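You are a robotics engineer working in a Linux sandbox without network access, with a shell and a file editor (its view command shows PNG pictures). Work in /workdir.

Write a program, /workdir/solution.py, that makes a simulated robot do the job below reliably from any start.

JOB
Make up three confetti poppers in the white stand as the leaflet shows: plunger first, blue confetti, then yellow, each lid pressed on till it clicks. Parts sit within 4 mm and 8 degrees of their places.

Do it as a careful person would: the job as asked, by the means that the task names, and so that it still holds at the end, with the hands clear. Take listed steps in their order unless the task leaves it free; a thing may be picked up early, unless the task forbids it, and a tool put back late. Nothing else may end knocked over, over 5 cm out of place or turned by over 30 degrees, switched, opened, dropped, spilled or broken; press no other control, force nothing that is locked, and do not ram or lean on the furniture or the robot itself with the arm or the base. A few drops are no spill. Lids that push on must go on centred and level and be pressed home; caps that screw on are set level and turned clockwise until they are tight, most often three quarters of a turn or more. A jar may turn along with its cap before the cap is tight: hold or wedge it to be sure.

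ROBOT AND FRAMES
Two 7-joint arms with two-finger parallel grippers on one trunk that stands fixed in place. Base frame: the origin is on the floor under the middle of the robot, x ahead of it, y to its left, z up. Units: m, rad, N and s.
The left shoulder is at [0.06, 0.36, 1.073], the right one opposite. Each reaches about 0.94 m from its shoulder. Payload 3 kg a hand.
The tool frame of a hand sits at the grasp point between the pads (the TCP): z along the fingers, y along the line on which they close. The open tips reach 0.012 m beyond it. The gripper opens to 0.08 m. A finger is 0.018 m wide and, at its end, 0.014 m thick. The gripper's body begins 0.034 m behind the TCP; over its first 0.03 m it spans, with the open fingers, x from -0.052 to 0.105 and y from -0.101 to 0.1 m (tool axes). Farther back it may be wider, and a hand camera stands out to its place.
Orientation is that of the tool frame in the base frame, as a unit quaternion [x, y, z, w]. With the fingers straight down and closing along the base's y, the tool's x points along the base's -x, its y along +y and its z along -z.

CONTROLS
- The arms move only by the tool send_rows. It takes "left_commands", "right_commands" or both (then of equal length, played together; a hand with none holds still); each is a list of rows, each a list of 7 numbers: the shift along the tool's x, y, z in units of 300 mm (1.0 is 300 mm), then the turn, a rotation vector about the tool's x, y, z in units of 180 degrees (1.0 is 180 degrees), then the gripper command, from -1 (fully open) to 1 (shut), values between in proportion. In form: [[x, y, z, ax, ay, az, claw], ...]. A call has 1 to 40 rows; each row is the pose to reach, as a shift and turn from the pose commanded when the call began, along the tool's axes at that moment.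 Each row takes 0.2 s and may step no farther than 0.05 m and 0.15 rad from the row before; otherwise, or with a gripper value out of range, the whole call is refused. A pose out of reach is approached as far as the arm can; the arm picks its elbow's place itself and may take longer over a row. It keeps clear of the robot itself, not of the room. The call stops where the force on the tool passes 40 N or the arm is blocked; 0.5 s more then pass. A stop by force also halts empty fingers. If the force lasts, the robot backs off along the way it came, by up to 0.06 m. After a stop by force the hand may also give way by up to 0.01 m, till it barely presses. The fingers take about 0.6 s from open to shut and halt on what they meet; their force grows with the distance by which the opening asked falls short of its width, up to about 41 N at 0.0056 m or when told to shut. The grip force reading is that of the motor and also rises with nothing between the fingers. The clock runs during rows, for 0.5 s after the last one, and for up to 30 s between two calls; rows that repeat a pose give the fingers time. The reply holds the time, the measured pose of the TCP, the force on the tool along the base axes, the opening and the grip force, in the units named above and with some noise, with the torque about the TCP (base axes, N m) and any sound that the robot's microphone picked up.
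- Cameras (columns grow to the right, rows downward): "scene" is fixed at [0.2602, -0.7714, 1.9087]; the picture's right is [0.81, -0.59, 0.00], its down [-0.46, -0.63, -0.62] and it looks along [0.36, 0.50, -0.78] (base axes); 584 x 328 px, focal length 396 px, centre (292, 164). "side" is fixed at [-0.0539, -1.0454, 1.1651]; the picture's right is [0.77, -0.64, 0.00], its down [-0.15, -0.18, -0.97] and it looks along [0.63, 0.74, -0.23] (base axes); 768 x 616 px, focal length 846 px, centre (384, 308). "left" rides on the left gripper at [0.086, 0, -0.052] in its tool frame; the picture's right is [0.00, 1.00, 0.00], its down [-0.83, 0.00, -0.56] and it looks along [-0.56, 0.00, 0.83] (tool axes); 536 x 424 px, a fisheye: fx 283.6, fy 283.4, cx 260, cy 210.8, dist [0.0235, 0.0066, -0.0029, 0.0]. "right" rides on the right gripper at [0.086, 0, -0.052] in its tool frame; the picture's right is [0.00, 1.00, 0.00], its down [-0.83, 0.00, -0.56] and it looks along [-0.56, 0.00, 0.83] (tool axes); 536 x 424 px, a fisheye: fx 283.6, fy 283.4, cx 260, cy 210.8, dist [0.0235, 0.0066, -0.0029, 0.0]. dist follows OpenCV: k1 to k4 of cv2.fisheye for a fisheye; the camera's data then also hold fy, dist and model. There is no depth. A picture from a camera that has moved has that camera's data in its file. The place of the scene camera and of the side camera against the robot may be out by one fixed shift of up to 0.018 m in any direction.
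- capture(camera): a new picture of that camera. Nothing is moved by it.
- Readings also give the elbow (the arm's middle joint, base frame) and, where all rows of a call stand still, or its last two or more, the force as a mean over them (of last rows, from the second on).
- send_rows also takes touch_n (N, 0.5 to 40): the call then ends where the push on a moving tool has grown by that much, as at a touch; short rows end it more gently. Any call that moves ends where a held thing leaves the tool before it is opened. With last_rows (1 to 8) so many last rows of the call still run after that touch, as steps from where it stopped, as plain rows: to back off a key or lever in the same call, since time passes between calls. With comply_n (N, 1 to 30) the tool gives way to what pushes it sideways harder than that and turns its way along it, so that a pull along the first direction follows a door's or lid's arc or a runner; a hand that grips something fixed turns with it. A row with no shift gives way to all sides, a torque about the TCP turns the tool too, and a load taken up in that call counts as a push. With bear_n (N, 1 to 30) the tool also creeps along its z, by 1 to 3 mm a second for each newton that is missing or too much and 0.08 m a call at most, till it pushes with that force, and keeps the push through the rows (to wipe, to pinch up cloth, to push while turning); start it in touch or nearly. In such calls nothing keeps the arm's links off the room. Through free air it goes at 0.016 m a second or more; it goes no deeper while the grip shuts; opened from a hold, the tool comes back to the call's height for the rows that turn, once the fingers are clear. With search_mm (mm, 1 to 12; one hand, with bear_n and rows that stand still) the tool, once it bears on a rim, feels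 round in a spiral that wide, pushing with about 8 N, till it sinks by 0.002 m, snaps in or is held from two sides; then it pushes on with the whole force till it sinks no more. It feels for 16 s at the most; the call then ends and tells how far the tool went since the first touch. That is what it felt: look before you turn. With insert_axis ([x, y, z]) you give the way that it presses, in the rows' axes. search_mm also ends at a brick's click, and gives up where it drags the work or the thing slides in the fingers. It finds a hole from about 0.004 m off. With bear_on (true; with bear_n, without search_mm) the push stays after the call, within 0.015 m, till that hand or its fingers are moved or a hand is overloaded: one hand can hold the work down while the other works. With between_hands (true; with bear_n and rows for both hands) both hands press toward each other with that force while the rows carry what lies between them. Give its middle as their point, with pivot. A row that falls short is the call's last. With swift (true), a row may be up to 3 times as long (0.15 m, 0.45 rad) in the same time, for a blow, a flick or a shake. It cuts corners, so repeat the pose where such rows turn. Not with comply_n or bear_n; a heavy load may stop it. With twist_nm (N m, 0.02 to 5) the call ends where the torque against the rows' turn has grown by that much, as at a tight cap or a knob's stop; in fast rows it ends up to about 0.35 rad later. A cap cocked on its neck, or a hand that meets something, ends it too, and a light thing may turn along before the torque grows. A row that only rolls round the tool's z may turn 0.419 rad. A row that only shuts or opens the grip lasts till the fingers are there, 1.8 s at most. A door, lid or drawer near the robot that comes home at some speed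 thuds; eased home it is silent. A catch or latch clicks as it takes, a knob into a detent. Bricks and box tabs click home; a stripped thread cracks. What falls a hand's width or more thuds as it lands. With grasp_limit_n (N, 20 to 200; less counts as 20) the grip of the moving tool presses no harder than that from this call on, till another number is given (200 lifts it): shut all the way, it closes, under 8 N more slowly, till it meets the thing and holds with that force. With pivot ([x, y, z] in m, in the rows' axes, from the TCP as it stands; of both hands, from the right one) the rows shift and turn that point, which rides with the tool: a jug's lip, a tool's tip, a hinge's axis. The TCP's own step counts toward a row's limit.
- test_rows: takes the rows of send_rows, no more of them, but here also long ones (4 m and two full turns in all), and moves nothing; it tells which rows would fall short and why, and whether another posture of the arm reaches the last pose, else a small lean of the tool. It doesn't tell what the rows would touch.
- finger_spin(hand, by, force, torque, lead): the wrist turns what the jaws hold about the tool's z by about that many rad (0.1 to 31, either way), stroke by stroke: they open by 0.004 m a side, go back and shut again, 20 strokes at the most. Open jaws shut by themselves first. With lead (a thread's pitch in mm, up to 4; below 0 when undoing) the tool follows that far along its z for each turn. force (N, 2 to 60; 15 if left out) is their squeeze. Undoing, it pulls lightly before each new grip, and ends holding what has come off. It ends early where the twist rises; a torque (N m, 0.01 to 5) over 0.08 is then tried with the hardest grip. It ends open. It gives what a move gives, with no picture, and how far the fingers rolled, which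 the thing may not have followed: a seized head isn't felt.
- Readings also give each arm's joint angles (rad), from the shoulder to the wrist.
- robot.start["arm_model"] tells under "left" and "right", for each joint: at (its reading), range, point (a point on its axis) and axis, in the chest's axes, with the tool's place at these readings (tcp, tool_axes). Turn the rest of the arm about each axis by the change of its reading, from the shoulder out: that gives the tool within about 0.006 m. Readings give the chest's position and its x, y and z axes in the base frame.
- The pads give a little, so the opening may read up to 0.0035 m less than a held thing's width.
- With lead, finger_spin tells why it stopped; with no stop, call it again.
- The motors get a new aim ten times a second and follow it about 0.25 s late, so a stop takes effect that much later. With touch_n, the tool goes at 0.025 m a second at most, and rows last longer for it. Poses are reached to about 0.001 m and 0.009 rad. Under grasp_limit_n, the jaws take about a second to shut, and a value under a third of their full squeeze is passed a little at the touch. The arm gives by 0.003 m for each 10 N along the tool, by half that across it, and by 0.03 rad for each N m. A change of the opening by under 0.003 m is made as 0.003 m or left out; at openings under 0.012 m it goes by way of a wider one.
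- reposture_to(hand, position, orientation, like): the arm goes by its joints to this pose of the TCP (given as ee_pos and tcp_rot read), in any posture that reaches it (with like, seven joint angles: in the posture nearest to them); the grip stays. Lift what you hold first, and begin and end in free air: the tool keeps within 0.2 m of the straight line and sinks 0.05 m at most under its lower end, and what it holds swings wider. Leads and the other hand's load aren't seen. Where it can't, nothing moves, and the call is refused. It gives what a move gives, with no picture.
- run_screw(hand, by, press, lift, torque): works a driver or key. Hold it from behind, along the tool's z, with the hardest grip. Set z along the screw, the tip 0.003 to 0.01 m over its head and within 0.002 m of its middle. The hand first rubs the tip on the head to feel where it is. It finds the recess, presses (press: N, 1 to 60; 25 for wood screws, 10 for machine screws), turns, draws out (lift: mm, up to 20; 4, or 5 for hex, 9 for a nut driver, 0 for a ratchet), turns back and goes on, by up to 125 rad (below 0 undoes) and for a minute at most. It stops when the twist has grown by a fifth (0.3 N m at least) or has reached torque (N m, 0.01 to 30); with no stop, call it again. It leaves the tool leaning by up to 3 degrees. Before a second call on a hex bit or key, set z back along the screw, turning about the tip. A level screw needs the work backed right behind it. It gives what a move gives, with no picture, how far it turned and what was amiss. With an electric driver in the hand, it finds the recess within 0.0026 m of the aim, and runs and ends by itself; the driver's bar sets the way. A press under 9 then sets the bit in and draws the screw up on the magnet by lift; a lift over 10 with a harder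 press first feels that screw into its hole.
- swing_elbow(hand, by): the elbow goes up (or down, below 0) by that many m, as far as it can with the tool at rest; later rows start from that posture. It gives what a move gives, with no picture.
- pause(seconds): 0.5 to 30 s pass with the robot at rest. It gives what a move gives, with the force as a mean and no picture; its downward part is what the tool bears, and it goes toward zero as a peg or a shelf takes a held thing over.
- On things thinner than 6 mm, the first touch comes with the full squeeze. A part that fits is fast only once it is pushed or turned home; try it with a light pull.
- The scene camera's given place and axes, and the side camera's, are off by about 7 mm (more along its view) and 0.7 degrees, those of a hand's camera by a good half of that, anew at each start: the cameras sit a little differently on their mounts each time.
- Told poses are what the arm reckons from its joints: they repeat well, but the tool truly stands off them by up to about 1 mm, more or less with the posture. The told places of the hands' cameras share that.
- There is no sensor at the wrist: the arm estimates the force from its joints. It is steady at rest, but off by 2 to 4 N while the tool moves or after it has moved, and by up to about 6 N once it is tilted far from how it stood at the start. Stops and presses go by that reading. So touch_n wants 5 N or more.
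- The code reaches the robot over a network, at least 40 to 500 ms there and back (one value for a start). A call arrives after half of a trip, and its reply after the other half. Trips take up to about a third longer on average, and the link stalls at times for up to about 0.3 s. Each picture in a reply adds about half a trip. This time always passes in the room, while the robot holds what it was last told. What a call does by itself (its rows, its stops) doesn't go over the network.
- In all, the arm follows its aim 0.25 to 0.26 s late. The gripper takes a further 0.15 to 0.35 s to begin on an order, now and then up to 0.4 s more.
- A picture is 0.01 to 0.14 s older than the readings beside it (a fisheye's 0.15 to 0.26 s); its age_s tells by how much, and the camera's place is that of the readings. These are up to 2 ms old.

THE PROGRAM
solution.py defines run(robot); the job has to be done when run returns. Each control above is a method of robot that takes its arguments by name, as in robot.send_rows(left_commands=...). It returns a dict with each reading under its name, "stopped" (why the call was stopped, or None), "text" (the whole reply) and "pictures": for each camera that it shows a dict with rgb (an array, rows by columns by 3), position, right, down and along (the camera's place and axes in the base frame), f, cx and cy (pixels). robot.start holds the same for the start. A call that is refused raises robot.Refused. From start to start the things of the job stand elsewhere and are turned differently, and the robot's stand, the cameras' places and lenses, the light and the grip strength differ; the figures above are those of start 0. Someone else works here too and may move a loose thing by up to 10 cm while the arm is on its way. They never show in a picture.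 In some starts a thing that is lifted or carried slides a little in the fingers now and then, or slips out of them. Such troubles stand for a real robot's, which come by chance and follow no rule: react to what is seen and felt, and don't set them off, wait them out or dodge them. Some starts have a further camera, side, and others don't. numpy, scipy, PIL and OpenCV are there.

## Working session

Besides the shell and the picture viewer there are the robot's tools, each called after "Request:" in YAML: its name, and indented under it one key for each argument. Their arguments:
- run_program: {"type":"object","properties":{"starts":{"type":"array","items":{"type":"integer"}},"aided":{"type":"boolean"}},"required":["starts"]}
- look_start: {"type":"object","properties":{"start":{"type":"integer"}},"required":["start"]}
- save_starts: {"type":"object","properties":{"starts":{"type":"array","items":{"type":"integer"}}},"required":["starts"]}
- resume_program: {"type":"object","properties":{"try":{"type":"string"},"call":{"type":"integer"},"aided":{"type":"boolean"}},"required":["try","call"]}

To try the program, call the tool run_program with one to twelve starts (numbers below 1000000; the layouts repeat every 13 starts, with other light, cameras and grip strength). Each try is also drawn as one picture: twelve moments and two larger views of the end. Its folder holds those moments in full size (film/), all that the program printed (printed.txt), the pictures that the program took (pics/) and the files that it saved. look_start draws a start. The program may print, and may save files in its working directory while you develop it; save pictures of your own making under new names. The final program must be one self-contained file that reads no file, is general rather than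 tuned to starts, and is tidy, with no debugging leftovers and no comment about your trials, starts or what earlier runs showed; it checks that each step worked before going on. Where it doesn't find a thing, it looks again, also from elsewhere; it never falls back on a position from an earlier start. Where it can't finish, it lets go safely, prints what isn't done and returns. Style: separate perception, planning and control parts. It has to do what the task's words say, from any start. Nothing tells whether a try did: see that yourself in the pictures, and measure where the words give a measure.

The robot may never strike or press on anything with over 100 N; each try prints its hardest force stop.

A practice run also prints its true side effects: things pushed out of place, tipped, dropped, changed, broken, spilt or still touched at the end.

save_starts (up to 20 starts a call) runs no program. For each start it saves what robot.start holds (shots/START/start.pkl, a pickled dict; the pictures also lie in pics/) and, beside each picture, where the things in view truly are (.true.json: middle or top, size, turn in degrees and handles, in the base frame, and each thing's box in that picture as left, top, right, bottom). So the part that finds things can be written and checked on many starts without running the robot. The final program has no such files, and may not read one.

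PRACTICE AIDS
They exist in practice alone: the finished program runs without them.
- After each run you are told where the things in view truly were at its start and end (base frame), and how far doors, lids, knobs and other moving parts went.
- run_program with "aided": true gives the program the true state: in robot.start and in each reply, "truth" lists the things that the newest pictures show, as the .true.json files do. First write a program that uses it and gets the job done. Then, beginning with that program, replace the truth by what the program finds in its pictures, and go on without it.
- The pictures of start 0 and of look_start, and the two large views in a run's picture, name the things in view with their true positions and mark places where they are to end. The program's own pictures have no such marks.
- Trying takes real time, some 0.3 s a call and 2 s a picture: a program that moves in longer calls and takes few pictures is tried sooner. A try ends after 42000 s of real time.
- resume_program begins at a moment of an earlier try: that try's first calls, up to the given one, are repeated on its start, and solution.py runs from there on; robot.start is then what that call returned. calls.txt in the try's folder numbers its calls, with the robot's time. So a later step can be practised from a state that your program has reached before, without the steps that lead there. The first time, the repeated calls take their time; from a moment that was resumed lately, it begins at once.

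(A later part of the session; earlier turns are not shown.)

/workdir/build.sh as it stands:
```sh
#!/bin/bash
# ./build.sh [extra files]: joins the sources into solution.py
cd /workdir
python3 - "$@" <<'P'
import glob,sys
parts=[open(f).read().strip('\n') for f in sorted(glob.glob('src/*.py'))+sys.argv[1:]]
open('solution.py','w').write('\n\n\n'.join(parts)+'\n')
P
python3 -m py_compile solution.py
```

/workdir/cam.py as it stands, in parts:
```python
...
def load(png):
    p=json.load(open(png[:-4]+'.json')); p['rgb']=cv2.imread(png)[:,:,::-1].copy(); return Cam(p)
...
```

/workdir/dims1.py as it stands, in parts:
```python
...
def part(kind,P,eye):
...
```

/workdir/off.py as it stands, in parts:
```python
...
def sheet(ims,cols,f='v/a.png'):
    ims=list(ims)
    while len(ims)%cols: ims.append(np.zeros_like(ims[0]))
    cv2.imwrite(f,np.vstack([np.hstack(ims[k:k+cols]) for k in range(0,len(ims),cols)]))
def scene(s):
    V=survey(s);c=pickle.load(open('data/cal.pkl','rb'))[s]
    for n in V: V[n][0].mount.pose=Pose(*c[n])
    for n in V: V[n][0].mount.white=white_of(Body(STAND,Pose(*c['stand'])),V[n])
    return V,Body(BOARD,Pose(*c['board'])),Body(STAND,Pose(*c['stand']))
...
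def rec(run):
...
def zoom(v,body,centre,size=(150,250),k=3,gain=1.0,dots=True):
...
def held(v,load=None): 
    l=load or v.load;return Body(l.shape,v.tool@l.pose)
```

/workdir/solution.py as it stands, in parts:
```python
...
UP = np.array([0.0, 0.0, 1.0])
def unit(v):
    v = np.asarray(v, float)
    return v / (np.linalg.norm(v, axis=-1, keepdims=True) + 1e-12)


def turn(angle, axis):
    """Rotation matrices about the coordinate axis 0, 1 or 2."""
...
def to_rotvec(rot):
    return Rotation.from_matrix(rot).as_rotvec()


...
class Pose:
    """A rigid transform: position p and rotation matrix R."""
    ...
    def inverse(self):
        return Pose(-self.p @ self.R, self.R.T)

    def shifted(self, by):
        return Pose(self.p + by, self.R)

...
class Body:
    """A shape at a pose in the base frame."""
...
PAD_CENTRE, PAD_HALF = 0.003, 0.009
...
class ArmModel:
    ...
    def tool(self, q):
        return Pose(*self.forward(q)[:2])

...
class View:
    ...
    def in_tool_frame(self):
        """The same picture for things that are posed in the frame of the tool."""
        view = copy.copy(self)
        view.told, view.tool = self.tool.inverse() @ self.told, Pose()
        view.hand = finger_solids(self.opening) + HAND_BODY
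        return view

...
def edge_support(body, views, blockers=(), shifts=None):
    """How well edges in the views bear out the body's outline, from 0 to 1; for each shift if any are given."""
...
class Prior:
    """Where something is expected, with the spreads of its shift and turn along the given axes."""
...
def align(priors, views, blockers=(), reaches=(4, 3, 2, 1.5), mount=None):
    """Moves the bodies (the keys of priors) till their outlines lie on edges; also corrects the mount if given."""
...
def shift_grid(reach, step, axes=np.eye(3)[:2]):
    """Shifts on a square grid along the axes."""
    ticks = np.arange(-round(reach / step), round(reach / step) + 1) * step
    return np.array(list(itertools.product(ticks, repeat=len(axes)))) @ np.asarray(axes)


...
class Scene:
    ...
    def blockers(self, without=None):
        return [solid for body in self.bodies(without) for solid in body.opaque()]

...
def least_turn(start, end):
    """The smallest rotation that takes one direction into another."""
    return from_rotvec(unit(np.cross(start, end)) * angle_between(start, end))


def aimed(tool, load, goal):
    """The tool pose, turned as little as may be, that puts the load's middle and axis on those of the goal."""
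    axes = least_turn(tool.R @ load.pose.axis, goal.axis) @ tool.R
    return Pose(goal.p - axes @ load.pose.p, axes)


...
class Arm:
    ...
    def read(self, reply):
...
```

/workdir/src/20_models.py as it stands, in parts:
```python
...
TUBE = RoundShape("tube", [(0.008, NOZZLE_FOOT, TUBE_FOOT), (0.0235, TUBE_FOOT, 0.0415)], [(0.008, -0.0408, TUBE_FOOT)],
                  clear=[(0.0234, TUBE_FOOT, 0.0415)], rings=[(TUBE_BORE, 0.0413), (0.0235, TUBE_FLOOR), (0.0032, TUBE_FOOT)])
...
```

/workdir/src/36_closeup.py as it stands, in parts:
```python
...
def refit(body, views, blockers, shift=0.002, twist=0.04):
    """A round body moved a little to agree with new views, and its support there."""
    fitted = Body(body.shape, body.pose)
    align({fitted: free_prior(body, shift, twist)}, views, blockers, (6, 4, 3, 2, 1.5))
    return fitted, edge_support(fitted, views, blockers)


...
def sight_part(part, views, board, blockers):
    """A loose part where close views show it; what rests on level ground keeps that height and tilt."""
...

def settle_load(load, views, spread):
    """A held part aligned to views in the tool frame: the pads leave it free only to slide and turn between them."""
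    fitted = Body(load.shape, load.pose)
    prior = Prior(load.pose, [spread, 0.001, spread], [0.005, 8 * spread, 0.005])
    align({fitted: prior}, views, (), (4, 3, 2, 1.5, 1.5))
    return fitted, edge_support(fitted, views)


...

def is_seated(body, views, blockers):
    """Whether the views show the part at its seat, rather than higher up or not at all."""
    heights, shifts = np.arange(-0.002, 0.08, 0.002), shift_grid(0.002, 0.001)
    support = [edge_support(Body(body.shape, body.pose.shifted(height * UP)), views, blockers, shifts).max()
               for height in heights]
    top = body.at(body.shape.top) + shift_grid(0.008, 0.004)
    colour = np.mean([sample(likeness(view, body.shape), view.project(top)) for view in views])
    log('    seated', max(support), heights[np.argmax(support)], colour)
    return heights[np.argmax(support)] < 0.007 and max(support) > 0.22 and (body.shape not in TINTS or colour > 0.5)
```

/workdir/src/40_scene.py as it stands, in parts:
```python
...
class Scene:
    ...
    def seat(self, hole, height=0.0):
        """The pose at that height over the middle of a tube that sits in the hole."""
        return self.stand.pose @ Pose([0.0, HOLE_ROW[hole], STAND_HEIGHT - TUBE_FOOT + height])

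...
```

View /workdir/v/a.png

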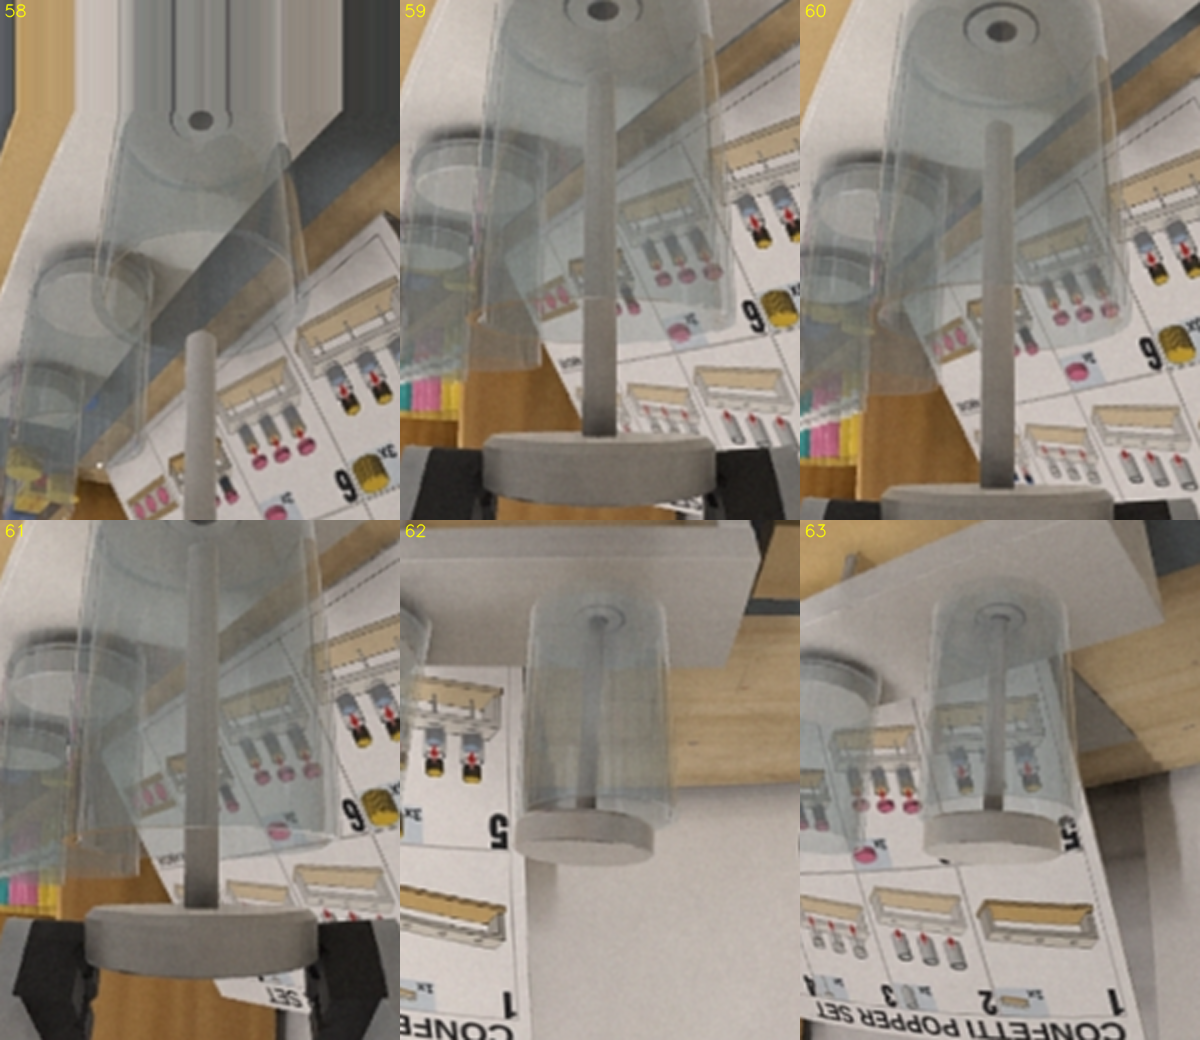

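```bash
cd /workdir && cat t_sl.py; for d in runs/009*/ runs/011*/; do awk -v d=$(basename $d | cut -c1-11) '/==/{s=$3} / fit /{ if ($4-$3>0.055) print d,s,$0}' $d/log.txt; done | awk '{$1=$1};1' | cut -c1-100 | awk '{k=$1" "$2" "int(($3+0)/5); if(k!=p) print; p=k}'
```

```text
from off import *
# true in-hand shift (tool frame, mm) against the nominal grip, for every look with a load
for run in sys.argv[1:]:
    R=rec(run);last=-9;o='';big=False
    for k,p in enumerate(R.raw):
        if not p['load'] or not p.get('truth'): continue
        T=Pose(*p['tool']);L=Pose(*p['load'][1])
        if k!=last+1 :
            if big: print(o)
            nom=L;o=f"{run[-2:]} {k} {p['load'][0][:4]}";big=False
        last=k;c=(T@nom).p
        t=min(p['truth'],key=lambda t:np.linalg.norm(t['centre']-c)+(p['load'][0][:3] not in t['name']))
        d=(T.local(t['centre'])-nom.p)*1e3;tl=np.degrees(np.arccos(abs((T@nom).axis[2])));dt=min(t['tilt'],180-t['tilt'])-tl
        o+=f" [{d[0]:.1f} {d[2]:.1f} {dt:.0f}d]";big|=np.hypot(d[0],d[2])>2.6 or abs(dt)>3.5
    if big: print(o)
009_start13 tube 37/184 fit 0.25 0.33 [0.4 0.5 1.3] [-0.1 -1.4 0.2]
009_start13 plunger 42/219 fit 0.39 0.47 [-0.2 0.5 1.2] [-0.1 2.8 0.1]
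009_start13 plunger 53/284 fit 0.36 0.44 [-1.7 0.2 2.4] [-0.0 4.1 0.0]
009_start13 plunger 55/290 fit 0.47 0.55 [0.0 0.4 0.1] [-0.0 1.0 0.0]
009_start13 plunger 63/352 fit 0.53 0.59 [-1.5 0.4 1.5] [-0.1 3.8 0.1]
009_start13 lid 118/659 fit 0.54 0.61 [1.2 -0.1 2.3] [0.0 -9.6 0.0]
009_start14 plunger 41/209 fit 0.60 0.69 [-0.1 0.3 0.1] [0.1 1.4 -0.1]
009_start14 plunger 55/282 fit 0.60 0.69 [-0.3 0.3 -1.1] [-0.1 0.7 0.1]
009_start14 plunger 69/355 fit 0.57 0.65 [-1.4 -0.0 3.8] [0.1 2.5 -0.0]
009_start14 plunger 83/428 fit 0.56 0.66 [-0.8 0.2 3.3] [-0.1 2.5 0.1]
009_start14 plunger 97/501 fit 0.60 0.68 [0.3 -0.1 -0.2] [0.2 1.5 -0.2]
009_start14 plunger 111/573 fit 0.61 0.70 [-0.3 0.4 -0.4] [-0.1 1.3 0.1]
009_start14 plunger 125/646 fit 0.44 0.58 [-2.3 0.2 0.9] [-0.0 1.3 0.0]
009_start14 plunger 132/685 fit 0.49 0.57 [-0.5 0.0 -0.5] [0.0 2.7 -0.0]
009_start14 plunger 135/694 fit 0.38 0.45 [-1.0 0.1 -0.0] [0.0 2.6 -0.0]
009_start14 yellow 153/803 fit 0.55 0.62 [-2.8 1.4 1.6] [0.0 6.1 0.0]
009_start14 yellow 173/901 fit 0.56 0.64 [2.0 1.4 -0.0] [-0.0 -8.2 -0.0]
009_start14 lid 179/935 fit 0.55 0.64 [-1.6 1.5 1.5] [-0.0 -6.4 -0.0]
009_start14 lid 180/938 fit 0.64 0.73 [-1.5 1.5 1.6] [0.0 -6.6 0.0]
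009_start15 plunger 41/212 fit 0.49 0.55 [-6.1 0.0 4.4] [-0.0 0.9 0.0]
009_start15 plunger 57/291 fit 0.48 0.68 [7.2 -0.1 -4.6] [0.2 4.1 -0.2]
009_start15 plunger 72/365 fit 0.41 0.48 [-8.8 -0.1 6.9] [-0.0 0.4 0.0]
009_start15 plunger 81/431 fit 0.33 0.50 [-11.1 -0.2 8.3] [-0.0 0.7 0.0]
009_start15 plunger 88/460 fit 0.33 0.40 [6.2 0.2 -4.2] [0.1 3.8 -0.1]
009_start15 plunger 94/488 fit 0.38 0.58 [6.7 0.7 -4.6] [-0.0 5.9 0.0]
009_start15 plunger 110/567 fit 0.35 0.41 [-12.0 0.1 8.3] [-0.0 -4.6 0.0]
009_start15 blue 123/658 fit 0.25 0.62 [-0.7 1.2 -2.4] [-0.1 -3.7 -0.0]
009_start15 blue 130/697 fit 0.41 0.61 [-0.1 1.3 -1.0] [-0.0 -9.8 -0.0]
009_start15 blue 137/733 fit 0.52 0.60 [1.6 0.9 -0.5] [0.0 -14.4 0.0]
009_start15 blue 140/742 fit 0.52 0.62 [1.2 0.9 -0.1] [0.0 -13.8 0.0]
009_start15 yellow 157/847 fit 0.52 0.68 [-0.9 0.7 -3.0] [-0.0 -10.6 -0.0]
009_start15 lid 164/888 fit 0.28 0.56 [-3.4 1.4 -1.9] [-0.0 3.1 -0.0]
009_start15 lid 165/891 fit 0.31 0.65 [-3.2 1.6 -1.9] [-0.0 2.8 -0.0]
009_start16 tube 56/303 fit 0.24 0.34 [0.3 -0.4 1.7] [0.2 0.3 -0.1]
009_start16 plunger 75/411 fit 0.45 0.61 [-4.6 0.2 3.5] [0.0 0.0 -0.1]
009_start16 plunger 89/510 fit 0.36 0.48 [-1.9 0.5 1.3] [-0.3 -2.2 0.2]
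009_start16 plunger 90/513 fit 0.44 0.53 [-2.5 0.5 1.8] [-0.4 -2.1 0.3]
009_start16 plunger 97/546 fit 0.39 0.45 [4.3 -0.4 -1.4] [-0.0 5.8 -0.0]
009_start16 plunger 105/590 fit 0.50 0.64 [2.7 -0.6 -1.2] [0.1 10.1 -0.2]
009_start16 plunger 120/667 fit 0.39 0.45 [-2.6 0.1 1.6] [-0.2 -4.3 0.1]
009_start16 plunger 131/735 fit 0.38 0.50 [-5.8 0.0 4.1] [0.1 -2.3 -0.1]
009_start16 blue 136/768 fit 0.53 0.63 [2.1 -1.0 0.8] [0.0 -5.1 0.0]
009_start16 yellow 163/920 fit 0.51 0.57 [2.3 -0.8 0.8] [-0.0 -11.6 -0.0]
011_start17 plunger 53/320 fit 0.48 0.55 [-3.0 0.2 2.3] [-0.2 2.8 0.1]
011_start17 plunger 61/367 fit 0.40 0.51 [-1.8 0.3 1.7] [-0.1 3.2 0.1]
011_start17 blue 69/415 fit 0.56 0.62 [4.6 1.4 -2.1] [0.0 -9.0 0.0]
011_start17 blue 73/448 fit 0.45 0.58 [-2.2 1.7 -0.1] [0.0 -0.2 0.0]
011_start17 yellow 88/539 fit 0.40 0.47 [-3.9 1.0 2.7] [0.1 0.4 0.0]
011_start17 yellow 99/612 fit 0.39 0.61 [-7.6 1.3 9.8] [0.0 6.2 0.0]
011_start17 yellow 100/615 fit 0.46 0.68 [-7.7 1.4 10.0] [0.0 6.3 0.0]
011_start17 lid 107/656 fit 0.35 0.58 [-2.8 1.9 1.8] [0.0 -11.8 0.0]
011_start18 plunger 59/321 fit 0.35 0.45 [-3.6 -0.2 1.2] [0.0 -7.8 -0.0]
011_start18 plunger 73/425 fit 0.49 0.63 [-2.0 0.5 1.5] [-0.0 0.0 -0.0]
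011_start18 plunger 78/460 fit 0.45 0.52 [-5.9 0.0 2.5] [0.0 -6.8 -0.0]
011_start18 blue 83/500 fit 0.57 0.64 [3.4 -1.0 -0.8] [-0.0 -8.9 -0.0]
011_start18 blue 85/506 fit 0.58 0.64 [3.5 -1.6 -0.7] [-0.0 -9.0 -0.0]
011_start18 blue 95/583 fit 0.48 0.59 [-2.2 -0.6 0.6] [0.0 5.6 0.0]
011_start18 yellow 102/630 fit 0.43 0.57 [-1.7 -0.7 2.2] [0.0 3.9 0.0]
011_start18 yellow 105/639 fit 0.55 0.62 [1.7 -1.1 0.9] [-0.0 -3.3 -0.0]
011_start18 yellow 116/710 fit 0.50 0.58 [-3.0 -0.7 1.3] [0.0 4.0 0.0]
011_start19 plunger 56/315 fit 0.50 0.56 [-2.1 -0.1 1.5] [0.1 0.2 -0.1]
011_start19 plunger 66/384 fit 0.37 0.44 [-6.8 -0.0 3.5] [-0.2 -7.1 0.2]
011_start19 plunger 71/405 fit 0.45 0.51 [-0.8 0.2 1.1] [0.0 6.0 -0.1]
011_start19 plunger 81/477 fit 0.42 0.50 [-3.6 -0.3 1.5] [-0.1 -6.9 0.1]
011_start19 blue 87/520 fit 0.45 0.70 [-8.7 -0.8 10.4] [0.0 -3.4 0.0]
011_start19 blue 120/689 fit 0.52 0.59 [-1.6 -0.7 0.7] [-0.0 -6.4 -0.0]
011_start19 blue 129/745 fit 0.51 0.58 [1.5 0.1 -0.7] [-0.0 -5.4 -0.0]
011_start19 blue 131/755 fit 0.52 0.59 [1.9 0.7 -0.7] [0.0 -5.5 0.0]
011_start19 blue 160/912 fit 0.48 0.56 [2.8 0.1 -2.0] [-0.0 2.9 -0.0]
011_start19 blue 166/940 fit 0.49 0.55 [1.9 0.2 -1.7] [-0.1 2.7 -0.0]
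011_start19 yellow 390/1987 fit 0.54 0.62 [1.7 -0.6 -1.1] [-0.0 -7.9 -0.0]
011_start20 plunger 46/263 fit 0.37 0.49 [-7.4 -0.1 2.2] [0.0 -10.0 -0.0]
011_start20 plunger 50/275 fit 0.38 0.46 [-3.8 0.0 0.4] [0.0 -6.5 -0.0]
011_start20 plunger 59/342 fit 0.40 0.52 [-0.6 -0.2 -0.4] [-0.0 -1.7 0.0]
011_start20 plunger 60/345 fit 0.47 0.57 [-0.1 -0.1 -0.8] [-0.0 -1.9 0.0]
011_start20 blue 202/959 fit 0.54 0.63 [-1.5 0.6 0.5] [-0.0 5.3 -0.0]
011_start20 lid 222/1084 fit 0.59 0.65 [-0.5 0.1 -0.7] [-0.0 2.9 -0.0]
011_start21 plunger 67/369 fit 0.36 0.52 [0.2 0.0 -0.9] [0.0 7.1 -0.0]
011_start21 plunger 79/445 fit 0.43 0.53 [0.2 -0.0 0.4] [0.1 0.8 -0.1]
011_start21 blue 93/566 fit 0.52 0.62 [3.2 0.6 -1.0] [0.0 -5.6 0.0]
011_start21 blue 100/614 fit 0.58 0.65 [2.8 -1.5 -0.1] [-0.1 -5.8 -0.0]
011_start21 yellow 113/707 fit 0.53 0.59 [-1.6 0.9 2.3] [-0.0 5.9 -0.0]
011_start21 yellow 120/758 fit 0.16 0.59 [5.2 -1.7 0.8] [0.0 -12.1 0.0]
011_start21 yellow 128/800 fit 0.57 0.63 [2.4 -1.4 -0.7] [0.0 -8.7 0.0]
011_start21 lid 135/846 fit 0.55 0.62 [-2.1 0.2 3.2] [0.0 -15.2 0.0]
011_start22 plunger 40/231 fit 0.42 0.54 [-6.2 -0.1 3.2] [-0.0 -9.8 0.0]
011_start22 plunger 59/355 fit 0.35 0.43 [-6.6 0.0 4.6] [-0.1 -5.8 0.0]
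011_start22 plunger 60/358 fit 0.41 0.49 [-6.7 0.0 3.9] [-0.1 -3.6 0.1]
011_start22 plunger 65/383 fit 0.39 0.48 [4.4 -0.2 -0.7] [0.1 7.8 -0.1]
011_start22 plunger 70/404 fit 0.48 0.56 [7.1 -0.1 -3.6] [0.2 5.4 -0.2]
011_start22 blue 74/444 fit 0.54 0.60 [3.0 0.3 -0.6] [-0.0 -5.7 -0.0]
011_start22 blue 80/488 fit 0.55 0.61 [-1.7 0.3 0.0] [0.0 1.2 0.0]
011_start22 yellow 92/578 fit 0.55 0.61 [1.0 0.3 0.1] [-0.0 -4.9 -0.0]
011_start22 yellow 99/626 fit 0.55 0.61 [2.2 0.4 -0.6] [-0.0 -6.2 -0.0]
011_start22 yellow 100/629 fit 0.56 0.62 [-2.7 0.2 1.8] [-0.0 6.2 -0.0]
011_start22 lid 110/702 fit 0.55 0.63 [-1.3 0.1 3.8] [0.0 -12.5 0.0]
```

```bash
cd /workdir && cat t_pick.py && python3 - <<'E'
import re
s=open('src/36_closeup.py').read()
a=s.index('def settle_load');b=s.index('def is_seated')
new='''def match_load(load, views, slides, angles):
    """A held part aligned to views in the tool frame, from the best of these slides and turns between the pads."""
    shifts = (slides[:, None] + shift_grid(0.002, 0.001, [(0.0, 1.0, 0.0)])).reshape(-1, 3)
    ranked = []
    for angle in np.radians(angles):
        pose = Pose(PAD_CENTRE * UP, turn(angle, 1)) @ Pose(-PAD_CENTRE * UP) @ load.pose
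        merit = edge_support(Body(load.shape, pose), views, (), shifts)
        merit -= 0.2 * abs(angle) + 3.0 * np.linalg.norm(shifts, axis=1)
        ranked.append((merit.max(), Body(load.shape, pose.shifted(shifts[merit.argmax()]))))
    fitted = max(ranked, key=lambda item: item[0])[1]
    align({fitted: Prior(fitted.pose, 0.001, [0.005, 0.008, 0.005])}, views, (), (4, 3, 2, 1.5, 1.5))
    return fitted, edge_support(fitted, views)


class Hold:
    """Where a part lies between the fingers (a body in the tool frame), and which way was down when it was taken."""

    def __init__(self, load, tool):
        self.load, self.down = load, -UP @ tool.R

    def fit(self, views):
        """The part as the views show it, its support, and whether it has slid.

        One camera tells depth poorly: a slide needs good evidence, and more still unless gravity explains it.
        """
        downs = unit(np.linspace(self.down, -UP @ views[-1].tool.R, 5) * [1, 0, 1])
        views = [view.in_tool_frame() for view in views]
        sinking = (downs[:, None] * np.arange(0.002, 0.018, 0.001)[:, None]).reshape(-1, 3)
        fits = [match_load(self.load, views, np.zeros((1, 3)), [0]), match_load(self.load, views, sinking, [0]),
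                match_load(self.load, views, shift_grid(0.014, 0.002, np.eye(3)[[0, 2]]), range(-30, 31, 3))]
        best = np.argmax([support - doubt for (_, support), doubt in zip(fits, (0.0, 0.09, 0.2))])
        log('    fit', *[f'{s:.2f}' + fmt((b.pose.p - self.load.pose.p)[[0, 2]] * 1e3) for b, s in fits], np.degrees(to_rotvec(least_turn(self.load.pose.axis, fits[2][0].pose.axis)))[1])
        return (*fits[best], best > 0)


'''
open('src/36_closeup.py','w').write(s[:a]+new+s[b:])
E
./build.sh; cat > t_hold.py <<'E'
from off import *
import solution
def fmt(x):
    if isinstance(x,np.ndarray): return '['+' '.join(f'{v:.1f}' for v in x.ravel())+']'
    return f'{x:.0f}' if isinstance(x,float) else str(x)
L=[]
solution.fmt=fmt;solution.log=lambda *a:L.append(' '.join(fmt(x) for x in a))
out=[]
for run in sys.argv[1:]:
    R=rec(run);last=-9;n=0
    for k,p in enumerate(R.raw):
        if not p['load']: continue
        v=R[k]
        if k!=last+1:
            n=0;held=v.load;vs=[R[k-2],R[k-1]];sc=vs[1].scene
            t=vs[1].tool.shifted(-0.03*UP);part=min(sc.loose,key=lambda b:np.linalg.norm(b.pose.p-(t@held.pose).p))
            old=refit(part,vs,sc.blockers(part))[0];g=aimed(t,held,old.pose);new=sight_part(part,vs,sc.board,sc.blockers(part))
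            P=g.inverse()@new.pose;ax=unit(P.axis*[1,0,1]);P=Pose(P.p*[1,0,1],least_turn(held.pose.axis,ax)@held.pose.R)
            h=Hold(Body(held.shape,P),g)
        last=k;n+=1
        if n>3: continue
        b,s,sl=h.fit([v])
        tr=min(p['truth'],key=lambda t:np.linalg.norm(t['centre']-(v.tool@P).p)+(p['load'][0][:3] not in t['name']))
        e=(v.tool@b.pose).p-tr['centre'];e0=(v.tool@P).p-tr['centre']
        ss=[float(x) for x in re.findall(r' (-?\d\.\d\d)\[',L[-1])] if (re:=__import__('re')) else 0
        out.append((run,k,held.shape.name[:3],ss,e,sl))
        if sl or ss[1]-ss[0]>0.05 or ss[2]-ss[0]>0.15 or np.linalg.norm(e)>3e-3: print(run[-2:],k,held.shape.name[:3],'SLID'*sl,L[-1].strip(),'err',fmt(e*1e3),fmt(e0*1e3))
for nm in ('tub','plu','blu','yel','lid'):
    o=[x for x in out if x[2]==nm]
    if o: print(nm,len(o),'rms',np.sqrt(np.mean([x[4]**2 for x in o],0))*1e3,'support min/med',min(x[3][0] for x in o),np.median([x[3][0] for x in o]))
E
export OMP_NUM_THREADS=1; (python3 t_hold.py 011_start17 011_start18 011_start19 > /tmp/a.txt & python3 t_hold.py 011_start20 011_start21 011_start22 > /tmp/b.txt; wait); cat /tmp/a.txt /tmp/b.txt
```

```text
from off import *
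import collections
E=collections.defaultdict(list)
for run in sys.argv[1:]:
    R=rec(run)
    for l in R.log:
        if 'gripped' not in l: continue
        k=int(l.split('/')[0]);V=[R[k-1],R[k]];sc=V[1].scene;tr=R.raw[k]['truth']
        part=min(sc.loose,key=lambda p:np.linalg.norm(p.pose.p-(V[1].tool.p-0.03*UP)))
        t=min(tr,key=lambda t:np.linalg.norm(t['centre']-part.pose.p));c=np.array(t['centre'])
        a=refit(part,V,sc.blockers(part))[0];b=sight_part(part,V,sc.board,sc.blockers(part))
        tl=lambda x:np.degrees(np.arccos(abs(x.pose.axis[2])))-min(t['tilt'],180-t['tilt'])
        snap=rested(part,sc.board) is not None
        E[part.shape.name[:4],snap].append([np.append((x.pose.p-c)*1e3,tl(x)) for x in (part,a,b)])
        if not snap and t['tilt'] in(0,77,90) and c[2]<0.792 or snap and t['tilt'] not in (0,77,90): print(run,k,part.shape.name,snap,t['tilt'],c,E[part.shape.name[:4],snap][-1][0].round(1))
for k,v in sorted(E.items()):
    v=np.array(v);print(k,len(v),*[f"{n} z{v[:,j,2].mean():.1f}±{v[:,j,2].std():.1f} xy{np.sqrt((v[:,j,:2]**2).sum(1).mean()):.1f} t{np.sqrt((v[:,j,3]**2).mean()):.1f} |" for j,n in enumerate(('survey','refit','snap'))])Traceback (most recent call last):
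  File "/workdir/t_hold.py", line 27, in <module>
    if sl or ss[1]-ss[0]>0.05 or ss[2]-ss[0]>0.15 or np.linalg.norm(e)>3e-3: print(run[-2:],k,held.shape.name[:3],'SLID'*sl,L[-1].strip(),'err',fmt(e*1e3),fmt(e0*1e3))
                                                                                                                  ~~~~~~^~~
TypeError: can't multiply sequence by non-int of type 'numpy.bool'
Traceback (most recent call last):
  File "/workdir/t_hold.py", line 27, in <module>
    if sl or ss[1]-ss[0]>0.05 or ss[2]-ss[0]>0.15 or np.linalg.norm(e)>3e-3: print(run[-2:],k,held.shape.name[:3],'SLID'*sl,L[-1].strip(),'err',fmt(e*1e3),fmt(e0*1e3))
                                                                                                                  ~~~~~~^~~
TypeError: can't multiply sequence by non-int of type 'numpy.bool'
```

```bash
cd /workdir && sed -i "s/'SLID'\*sl/'SLID'*int(sl)/" t_hold.py && export OMP_NUM_THREADS=1; (python3 t_hold.py 011_start17 011_start18 011_start19 > /tmp/a.txt & python3 t_hold.py 011_start20 011_start21 011_start22 > /tmp/b.txt; wait); cat /tmp/a.txt /tmp/b.txt
```

```text
17 54 plu  fit 0.34[-0.4 1.5] 0.33[-0.7 1.8] 0.52[-4.2 1.9] -1 err [0.8 -1.0 -1.3] [-0.3 -0.3 -0.4]
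17 99 yel SLID fit 0.43[0.9 1.1] 0.57[-4.7 8.1] 0.60[-5.8 8.5] 3 err [1.0 -0.5 -0.3] [0.5 0.5 9.1]
17 100 yel SLID fit 0.42[0.9 1.3] 0.54[-5.4 8.7] 0.59[-6.0 8.8] 3 err [1.7 -1.0 -0.5] [1.2 0.5 9.7]
17 101 yel SLID fit 0.44[1.0 1.3] 0.56[-4.5 8.3] 0.60[-5.7 8.7] 3 err [1.5 -0.6 -0.3] [1.4 1.1 9.1]
18 36 tub  fit 0.11[-0.8 -0.1] 0.03[2.8 4.8] 0.29[-2.6 -3.8] 0 err [-0.5 0.6 -3.5] [-0.9 1.0 -4.0]
18 37 tub SLID fit 0.06[0.3 0.2] 0.16[8.2 15.0] 0.34[-3.3 -3.1] -0 err [0.7 0.1 0.1] [-0.2 0.9 -4.2]
18 38 tub SLID fit 0.13[-0.9 0.2] 0.13[2.9 5.6] 0.34[-2.8 -3.4] -0 err [0.4 0.2 0.5] [-0.2 0.6 -3.8]
18 50 tub  fit 0.28[0.0 -0.3] 0.34[0.9 -0.4] 0.28[0.0 -0.3] 0 err [0.5 0.2 1.0] [0.6 0.0 0.9]
18 54 plu  fit 0.09[-0.5 0.8] 0.06[-0.3 3.4] 0.20[1.3 4.1] 6 err [-34.0 -1.9 7.5] [-35.1 -1.1 8.3]
18 73 plu  fit -0.01[-0.2 -0.4] 0.07[-3.4 9.9] 0.16[-18.6 6.8] -24 err [-32.8 -0.2 9.0] [-34.3 -0.5 9.0]
19 47 tub  fit -0.02[0.3 0.3] 0.04[-2.6 11.9] 0.05[-8.3 -11.4] 6 err [-8.0 -0.7 1.1] [-6.0 -0.3 1.3]
19 62 plu  fit 0.15[-0.7 -0.5] 0.16[-2.3 17.6] 0.20[5.6 -10.1] -9 err [-35.7 -0.1 9.7] [-34.9 0.4 8.8]
19 77 plu  fit -0.05[-0.7 -0.1] -0.03[-0.7 8.2] 0.08[-2.4 -12.6] 3 err [-32.8 -1.8 7.4] [-34.8 -1.2 7.5]
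19 87 blu SLID fit 0.47[0.2 0.7] 0.70[-9.5 11.1] 0.70[-9.1 10.8] -0 err [-0.9 0.4 -0.1] [-0.3 -0.2 14.5]
19 88 blu SLID fit 0.45[0.0 0.4] 0.70[-9.8 10.9] 0.70[-9.4 10.6] -0 err [-1.1 0.5 -0.4] [-0.2 -0.0 14.3]
19 89 blu SLID fit 0.45[-0.2 0.5] 0.70[-10.2 11.0] 0.70[-9.5 10.4] -0 err [-0.9 0.4 -0.7] [-0.5 -0.2 14.3]
19 125 blu  fit 0.51[-0.3 -0.3] 0.57[-7.1 14.1] 0.57[2.0 -1.3] -3 err [0.5 0.1 0.1] [0.3 -0.4 -0.0]
19 397 lid SLID fit 0.31[-0.2 0.7] 0.62[-0.8 3.5] 0.63[1.2 2.2] 3 err [-2.9 -1.1 -2.3] [-3.2 -2.6 1.2]
19 398 lid SLID fit 0.36[0.8 0.2] 0.60[-1.1 3.6] 0.58[0.8 3.1] -0 err [-2.8 -1.5 -3.2] [-3.5 -2.0 0.5]
19 399 lid SLID fit 0.26[0.3 0.3] 0.61[-1.5 4.0] 0.62[0.8 3.2] -0 err [-3.0 -1.7 -3.9] [-3.4 -2.5 0.4]
tub 29 rms [1.57   0.4949 0.8384] support min/med -0.02 0.36
plu 33 rms [11.7961  0.8445  3.0362] support min/med -0.05 0.46
blu 34 rms [0.7545 0.9216 0.5551] support min/med 0.45 0.54
yel 21 rms [1.0748 1.057  0.5799] support min/med 0.42 0.52
lid 21 rms [1.4979 1.3406 1.5826] support min/med 0.26 0.56
20 55 plu  fit 0.19[0.2 0.0] 0.20[-0.3 1.9] 0.25[0.8 1.8] 3 err [-35.9 -1.5 10.7] [-34.4 -1.3 10.3]
21 34 tub  fit -0.05[0.3 -0.2] 0.02[3.6 5.3] 0.06[-5.1 -11.0] 15 err [-6.8 1.2 0.7] [-6.5 1.4 0.4]
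21 74 plu SLID fit -0.03[0.5 0.4] 0.16[-0.4 14.5] 0.16[-0.3 14.4] -0 err [-38.0 -0.9 -6.0] [-35.3 -1.2 8.2]
21 84 plu SLID fit 0.06[-0.2 -0.5] 0.20[0.6 7.1] 0.18[-5.3 -2.1] -6 err [-38.3 -0.3 1.5] [-35.1 0.3 8.0]
21 119 yel SLID fit 0.46[0.7 0.5] 0.59[0.7 2.6] 0.59[1.3 2.2] -0 err [-0.9 1.0 -0.5] [-1.4 -1.4 1.4]
21 120 yel SLID fit 0.49[1.1 0.5] 0.59[0.5 3.1] 0.58[1.7 2.3] -0 err [-0.9 0.9 -1.2] [-1.4 -1.6 1.2]
22 59 plu  fit 0.37[-0.2 0.4] 0.40[-1.5 1.5] 0.43[-2.0 0.8] -6 err [-0.1 -2.1 2.6] [-0.2 -1.6 2.8]
tub 28 rms [1.4785 0.7406 1.1221] support min/med -0.05 0.42
plu 31 rms [11.6527  0.9729  2.5478] support min/med -0.03 0.45
blu 24 rms [0.853  0.9177 1.023 ] support min/med 0.5 0.555
yel 24 rms [0.75   0.9638 0.9962] support min/med 0.46 0.555
lid 24 rms [1.2013 1.1307 0.7841] support min/med 0.55 0.61
```

```bash
cd /workdir && export OMP_NUM_THREADS=1 && cat > t_x.py <<'E'
from off import *
ims=[]
for run,k in (('011_start18',36),('011_start19',397),('011_start21',119)):
    R=rec(run);v=R[k];held=v.load;vs=[R[k-2],R[k-1]];sc=vs[1].scene
    t=vs[1].tool.shifted(-0.03*UP);part=min(sc.loose,key=lambda b:np.linalg.norm(b.pose.p-(t@held.pose).p))
    old=refit(part,vs,sc.blockers(part))[0];new=sight_part(part,vs,sc.board,sc.blockers(part))
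    tr=min(R.raw[k-1]['truth'],key=lambda t:np.linalg.norm(t['centre']-part.pose.p))
    print(run,k,[((b.pose.p-tr['centre'])*1e3).round(1) for b in (part,old,new)],tr['tilt'],[round(edge_support(b,vs,sc.blockers(part)),2) for b in (part,old,new)],sc.board.pose.p)
    ims+=[zoom(vs[0],[new],part.pose.p,(200,200),2),zoom(vs[1],[new],part.pose.p,(200,200),2),zoom(vs[1],[old],part.pose.p,(200,200),2)]
sheet(ims,3)
E
python3 t_x.py
```

```text
011_start18 36 [array([0.2, 0.2, 1. ]), array([0.1, 0.3, 1. ]), array([-0.3,  0.4, -3. ])] 0 [0.55, 0.55, 0.3] [0.7505 0.0203 0.7485]
011_start19 397 [array([-1.9, -0.2, -1.2]), array([-1.5, -0.6, -1.6]), array([-1.3, -0.3, -0.5])] 0 [0.82, 0.8, 0.83] [0.7493 0.0702 0.7485]
011_start21 119 [array([-2.5,  0.6, -1.1]), array([-1.3,  0.5,  0.2]), array([-1.7,  0.8, -0.8])] 0 [0.77, 0.78, 0.77] [0.7488 0.12   0.7482]
```

View /workdir/v/a.png

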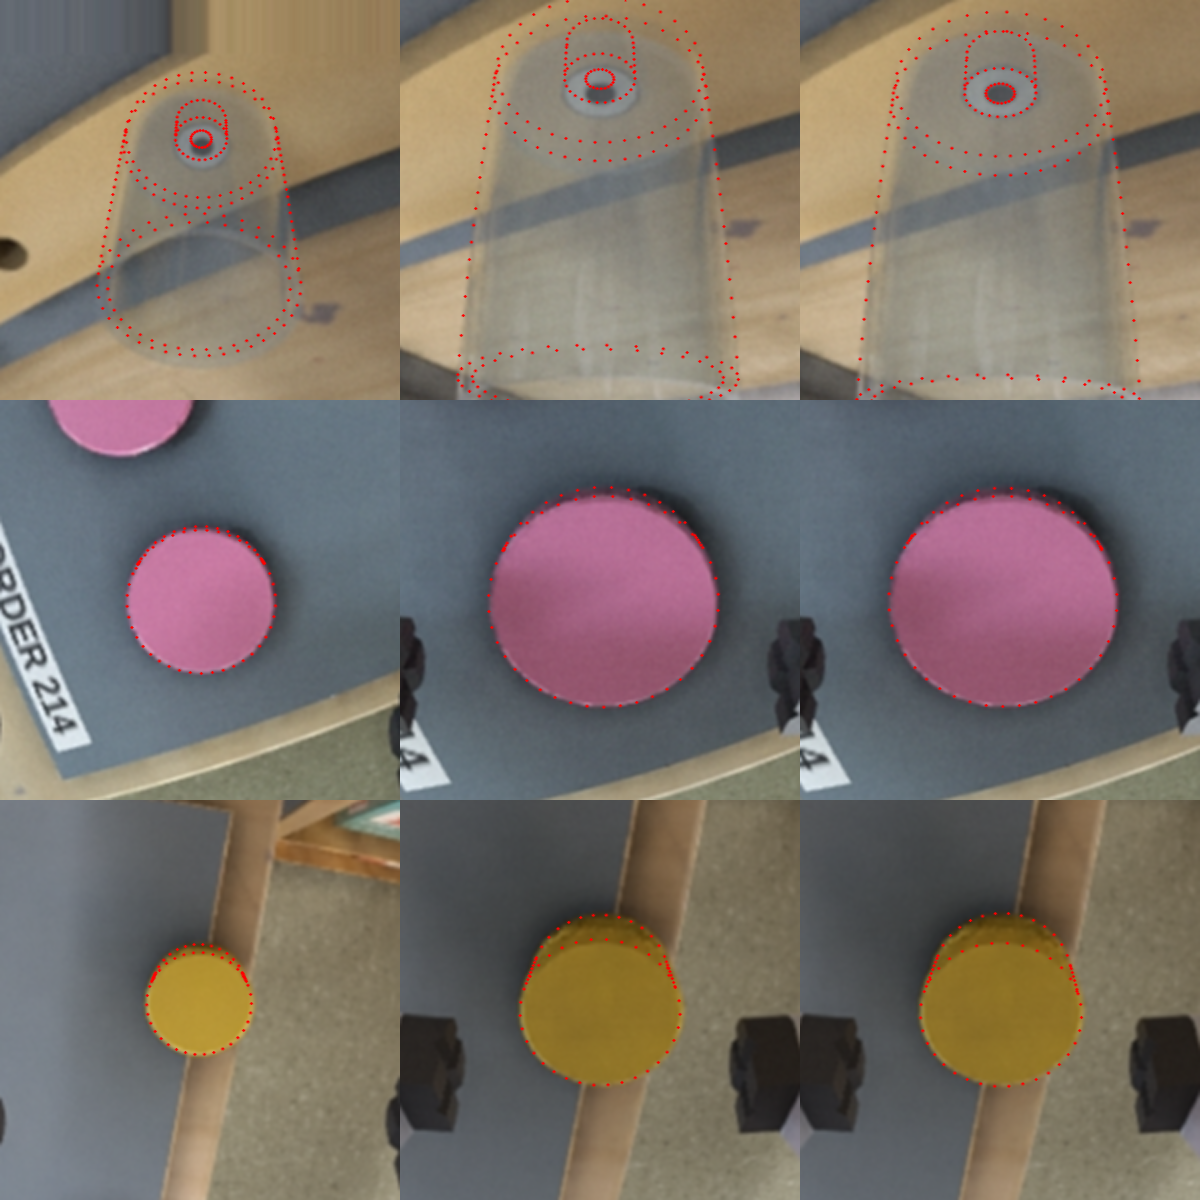

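```bash
cd /workdir && export OMP_NUM_THREADS=1 && d=$(ls -d runs/011_start19*); awk -F/ '$1>=395 && $1<=400' $d/log.txt | cut -c1-120 | head -24; cat > t_x.py <<'E'
from off import *
ims=[]
R=rec('011_start19')
for k in (397,399,400):
    v=R[k];tr=min(R.raw[k]['truth'],key=lambda t:np.linalg.norm(t['centre']-held(v).pose.p)+('lid' not in t['name']))
    print(tr['centre'],tr['tilt'],held(v).pose.p,v.scene.seat(1).p,[t['centre'] for t in R.raw[k]['truth'] if 'tube' in t['name']])
    ims+=[zoom(v,[held(v),Body(TUBE,v.scene.seat(1))],held(v).pose.p,(260,260),1.6)]
sheet(ims,3)
E
python3 t_x.py
```

```text
395/2014   seen 0.69 0.69 [0.2 -0.3 -0.9] 1.22
396/2018   seen 0.80 0.68 [0.4 -0.4 -0.4] 2.10
396/2021   gripped 0.0521 0.0540
397/2033     fit 0.62 0.63 [2.0 -0.7 1.5] [0.0 3.3 0.0]
397/2033   load  0.62 [0.4 -0.1 2.0] [-0.0 0.1 -0.0]
397/2033     stand 0.67 [0.3 -0.3 -0.2]
397/2033     tube 0.58 [-0.0 0.5 -0.0]
398/2036     fit 0.61 0.60 [2.0 -0.7 1.6] [0.0 3.0 0.0]
398/2036   load  0.61 [0.2 0.0 2.4] [-0.0 0.2 -0.0]
398/2036     stand 0.63 [0.3 -0.2 -0.3]
398/2036     tube 0.51 [-0.1 0.8 -0.5]
399/2039     fit 0.61 0.62 [2.1 -0.4 1.6] [-0.0 2.8 -0.0]
399/2039   load  0.61 [0.7 0.3 1.8] [-0.0 0.1 -0.0]
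399/2039     stand 0.63 [0.7 -0.2 -0.5]
399/2039     tube 0.46 [0.5 0.6 -0.7]
399/2041    STOP touch
399/2041   peck (0, 0) [0.3 -0.3 8.4] 9.00
400/2044     fit 0.62 0.62 [2.1 -0.4 1.1] [0.0 2.9 0.0]
400/2044   load  0.62 [0.6 0.1 2.1] [0.0 0.1 0.0]
400/2044     stand 0.63 [0.5 -0.2 -0.3]
400/2044     tube 0.45 [0.4 0.8 -0.5]
400/2046    STOP touch
400/2046   peck (-1, 0) [-0.2 -0.3 8.2] 9.00
[0.802, 0.073, 0.937] 2 [0.7985 0.0702 0.9371] [0.7984 0.0701 0.8584] [[0.8, 0.071, 0.859], [0.801, 0.154, 0.859], [0.801, -0.016, 0.859]]
[0.8, 0.073, 0.911] 2 [0.7976 0.071  0.9083] [0.7984 0.0701 0.8584] [[0.8, 0.071, 0.859], [0.801, 0.154, 0.859], [0.801, -0.016, 0.859]]
[0.801, 0.072, 0.91] 3 [0.7993 0.0708 0.9085] [0.7984 0.0701 0.8584] [[0.8, 0.071, 0.859], [0.801, 0.154, 0.859], [0.801, -0.016, 0.859]]
```

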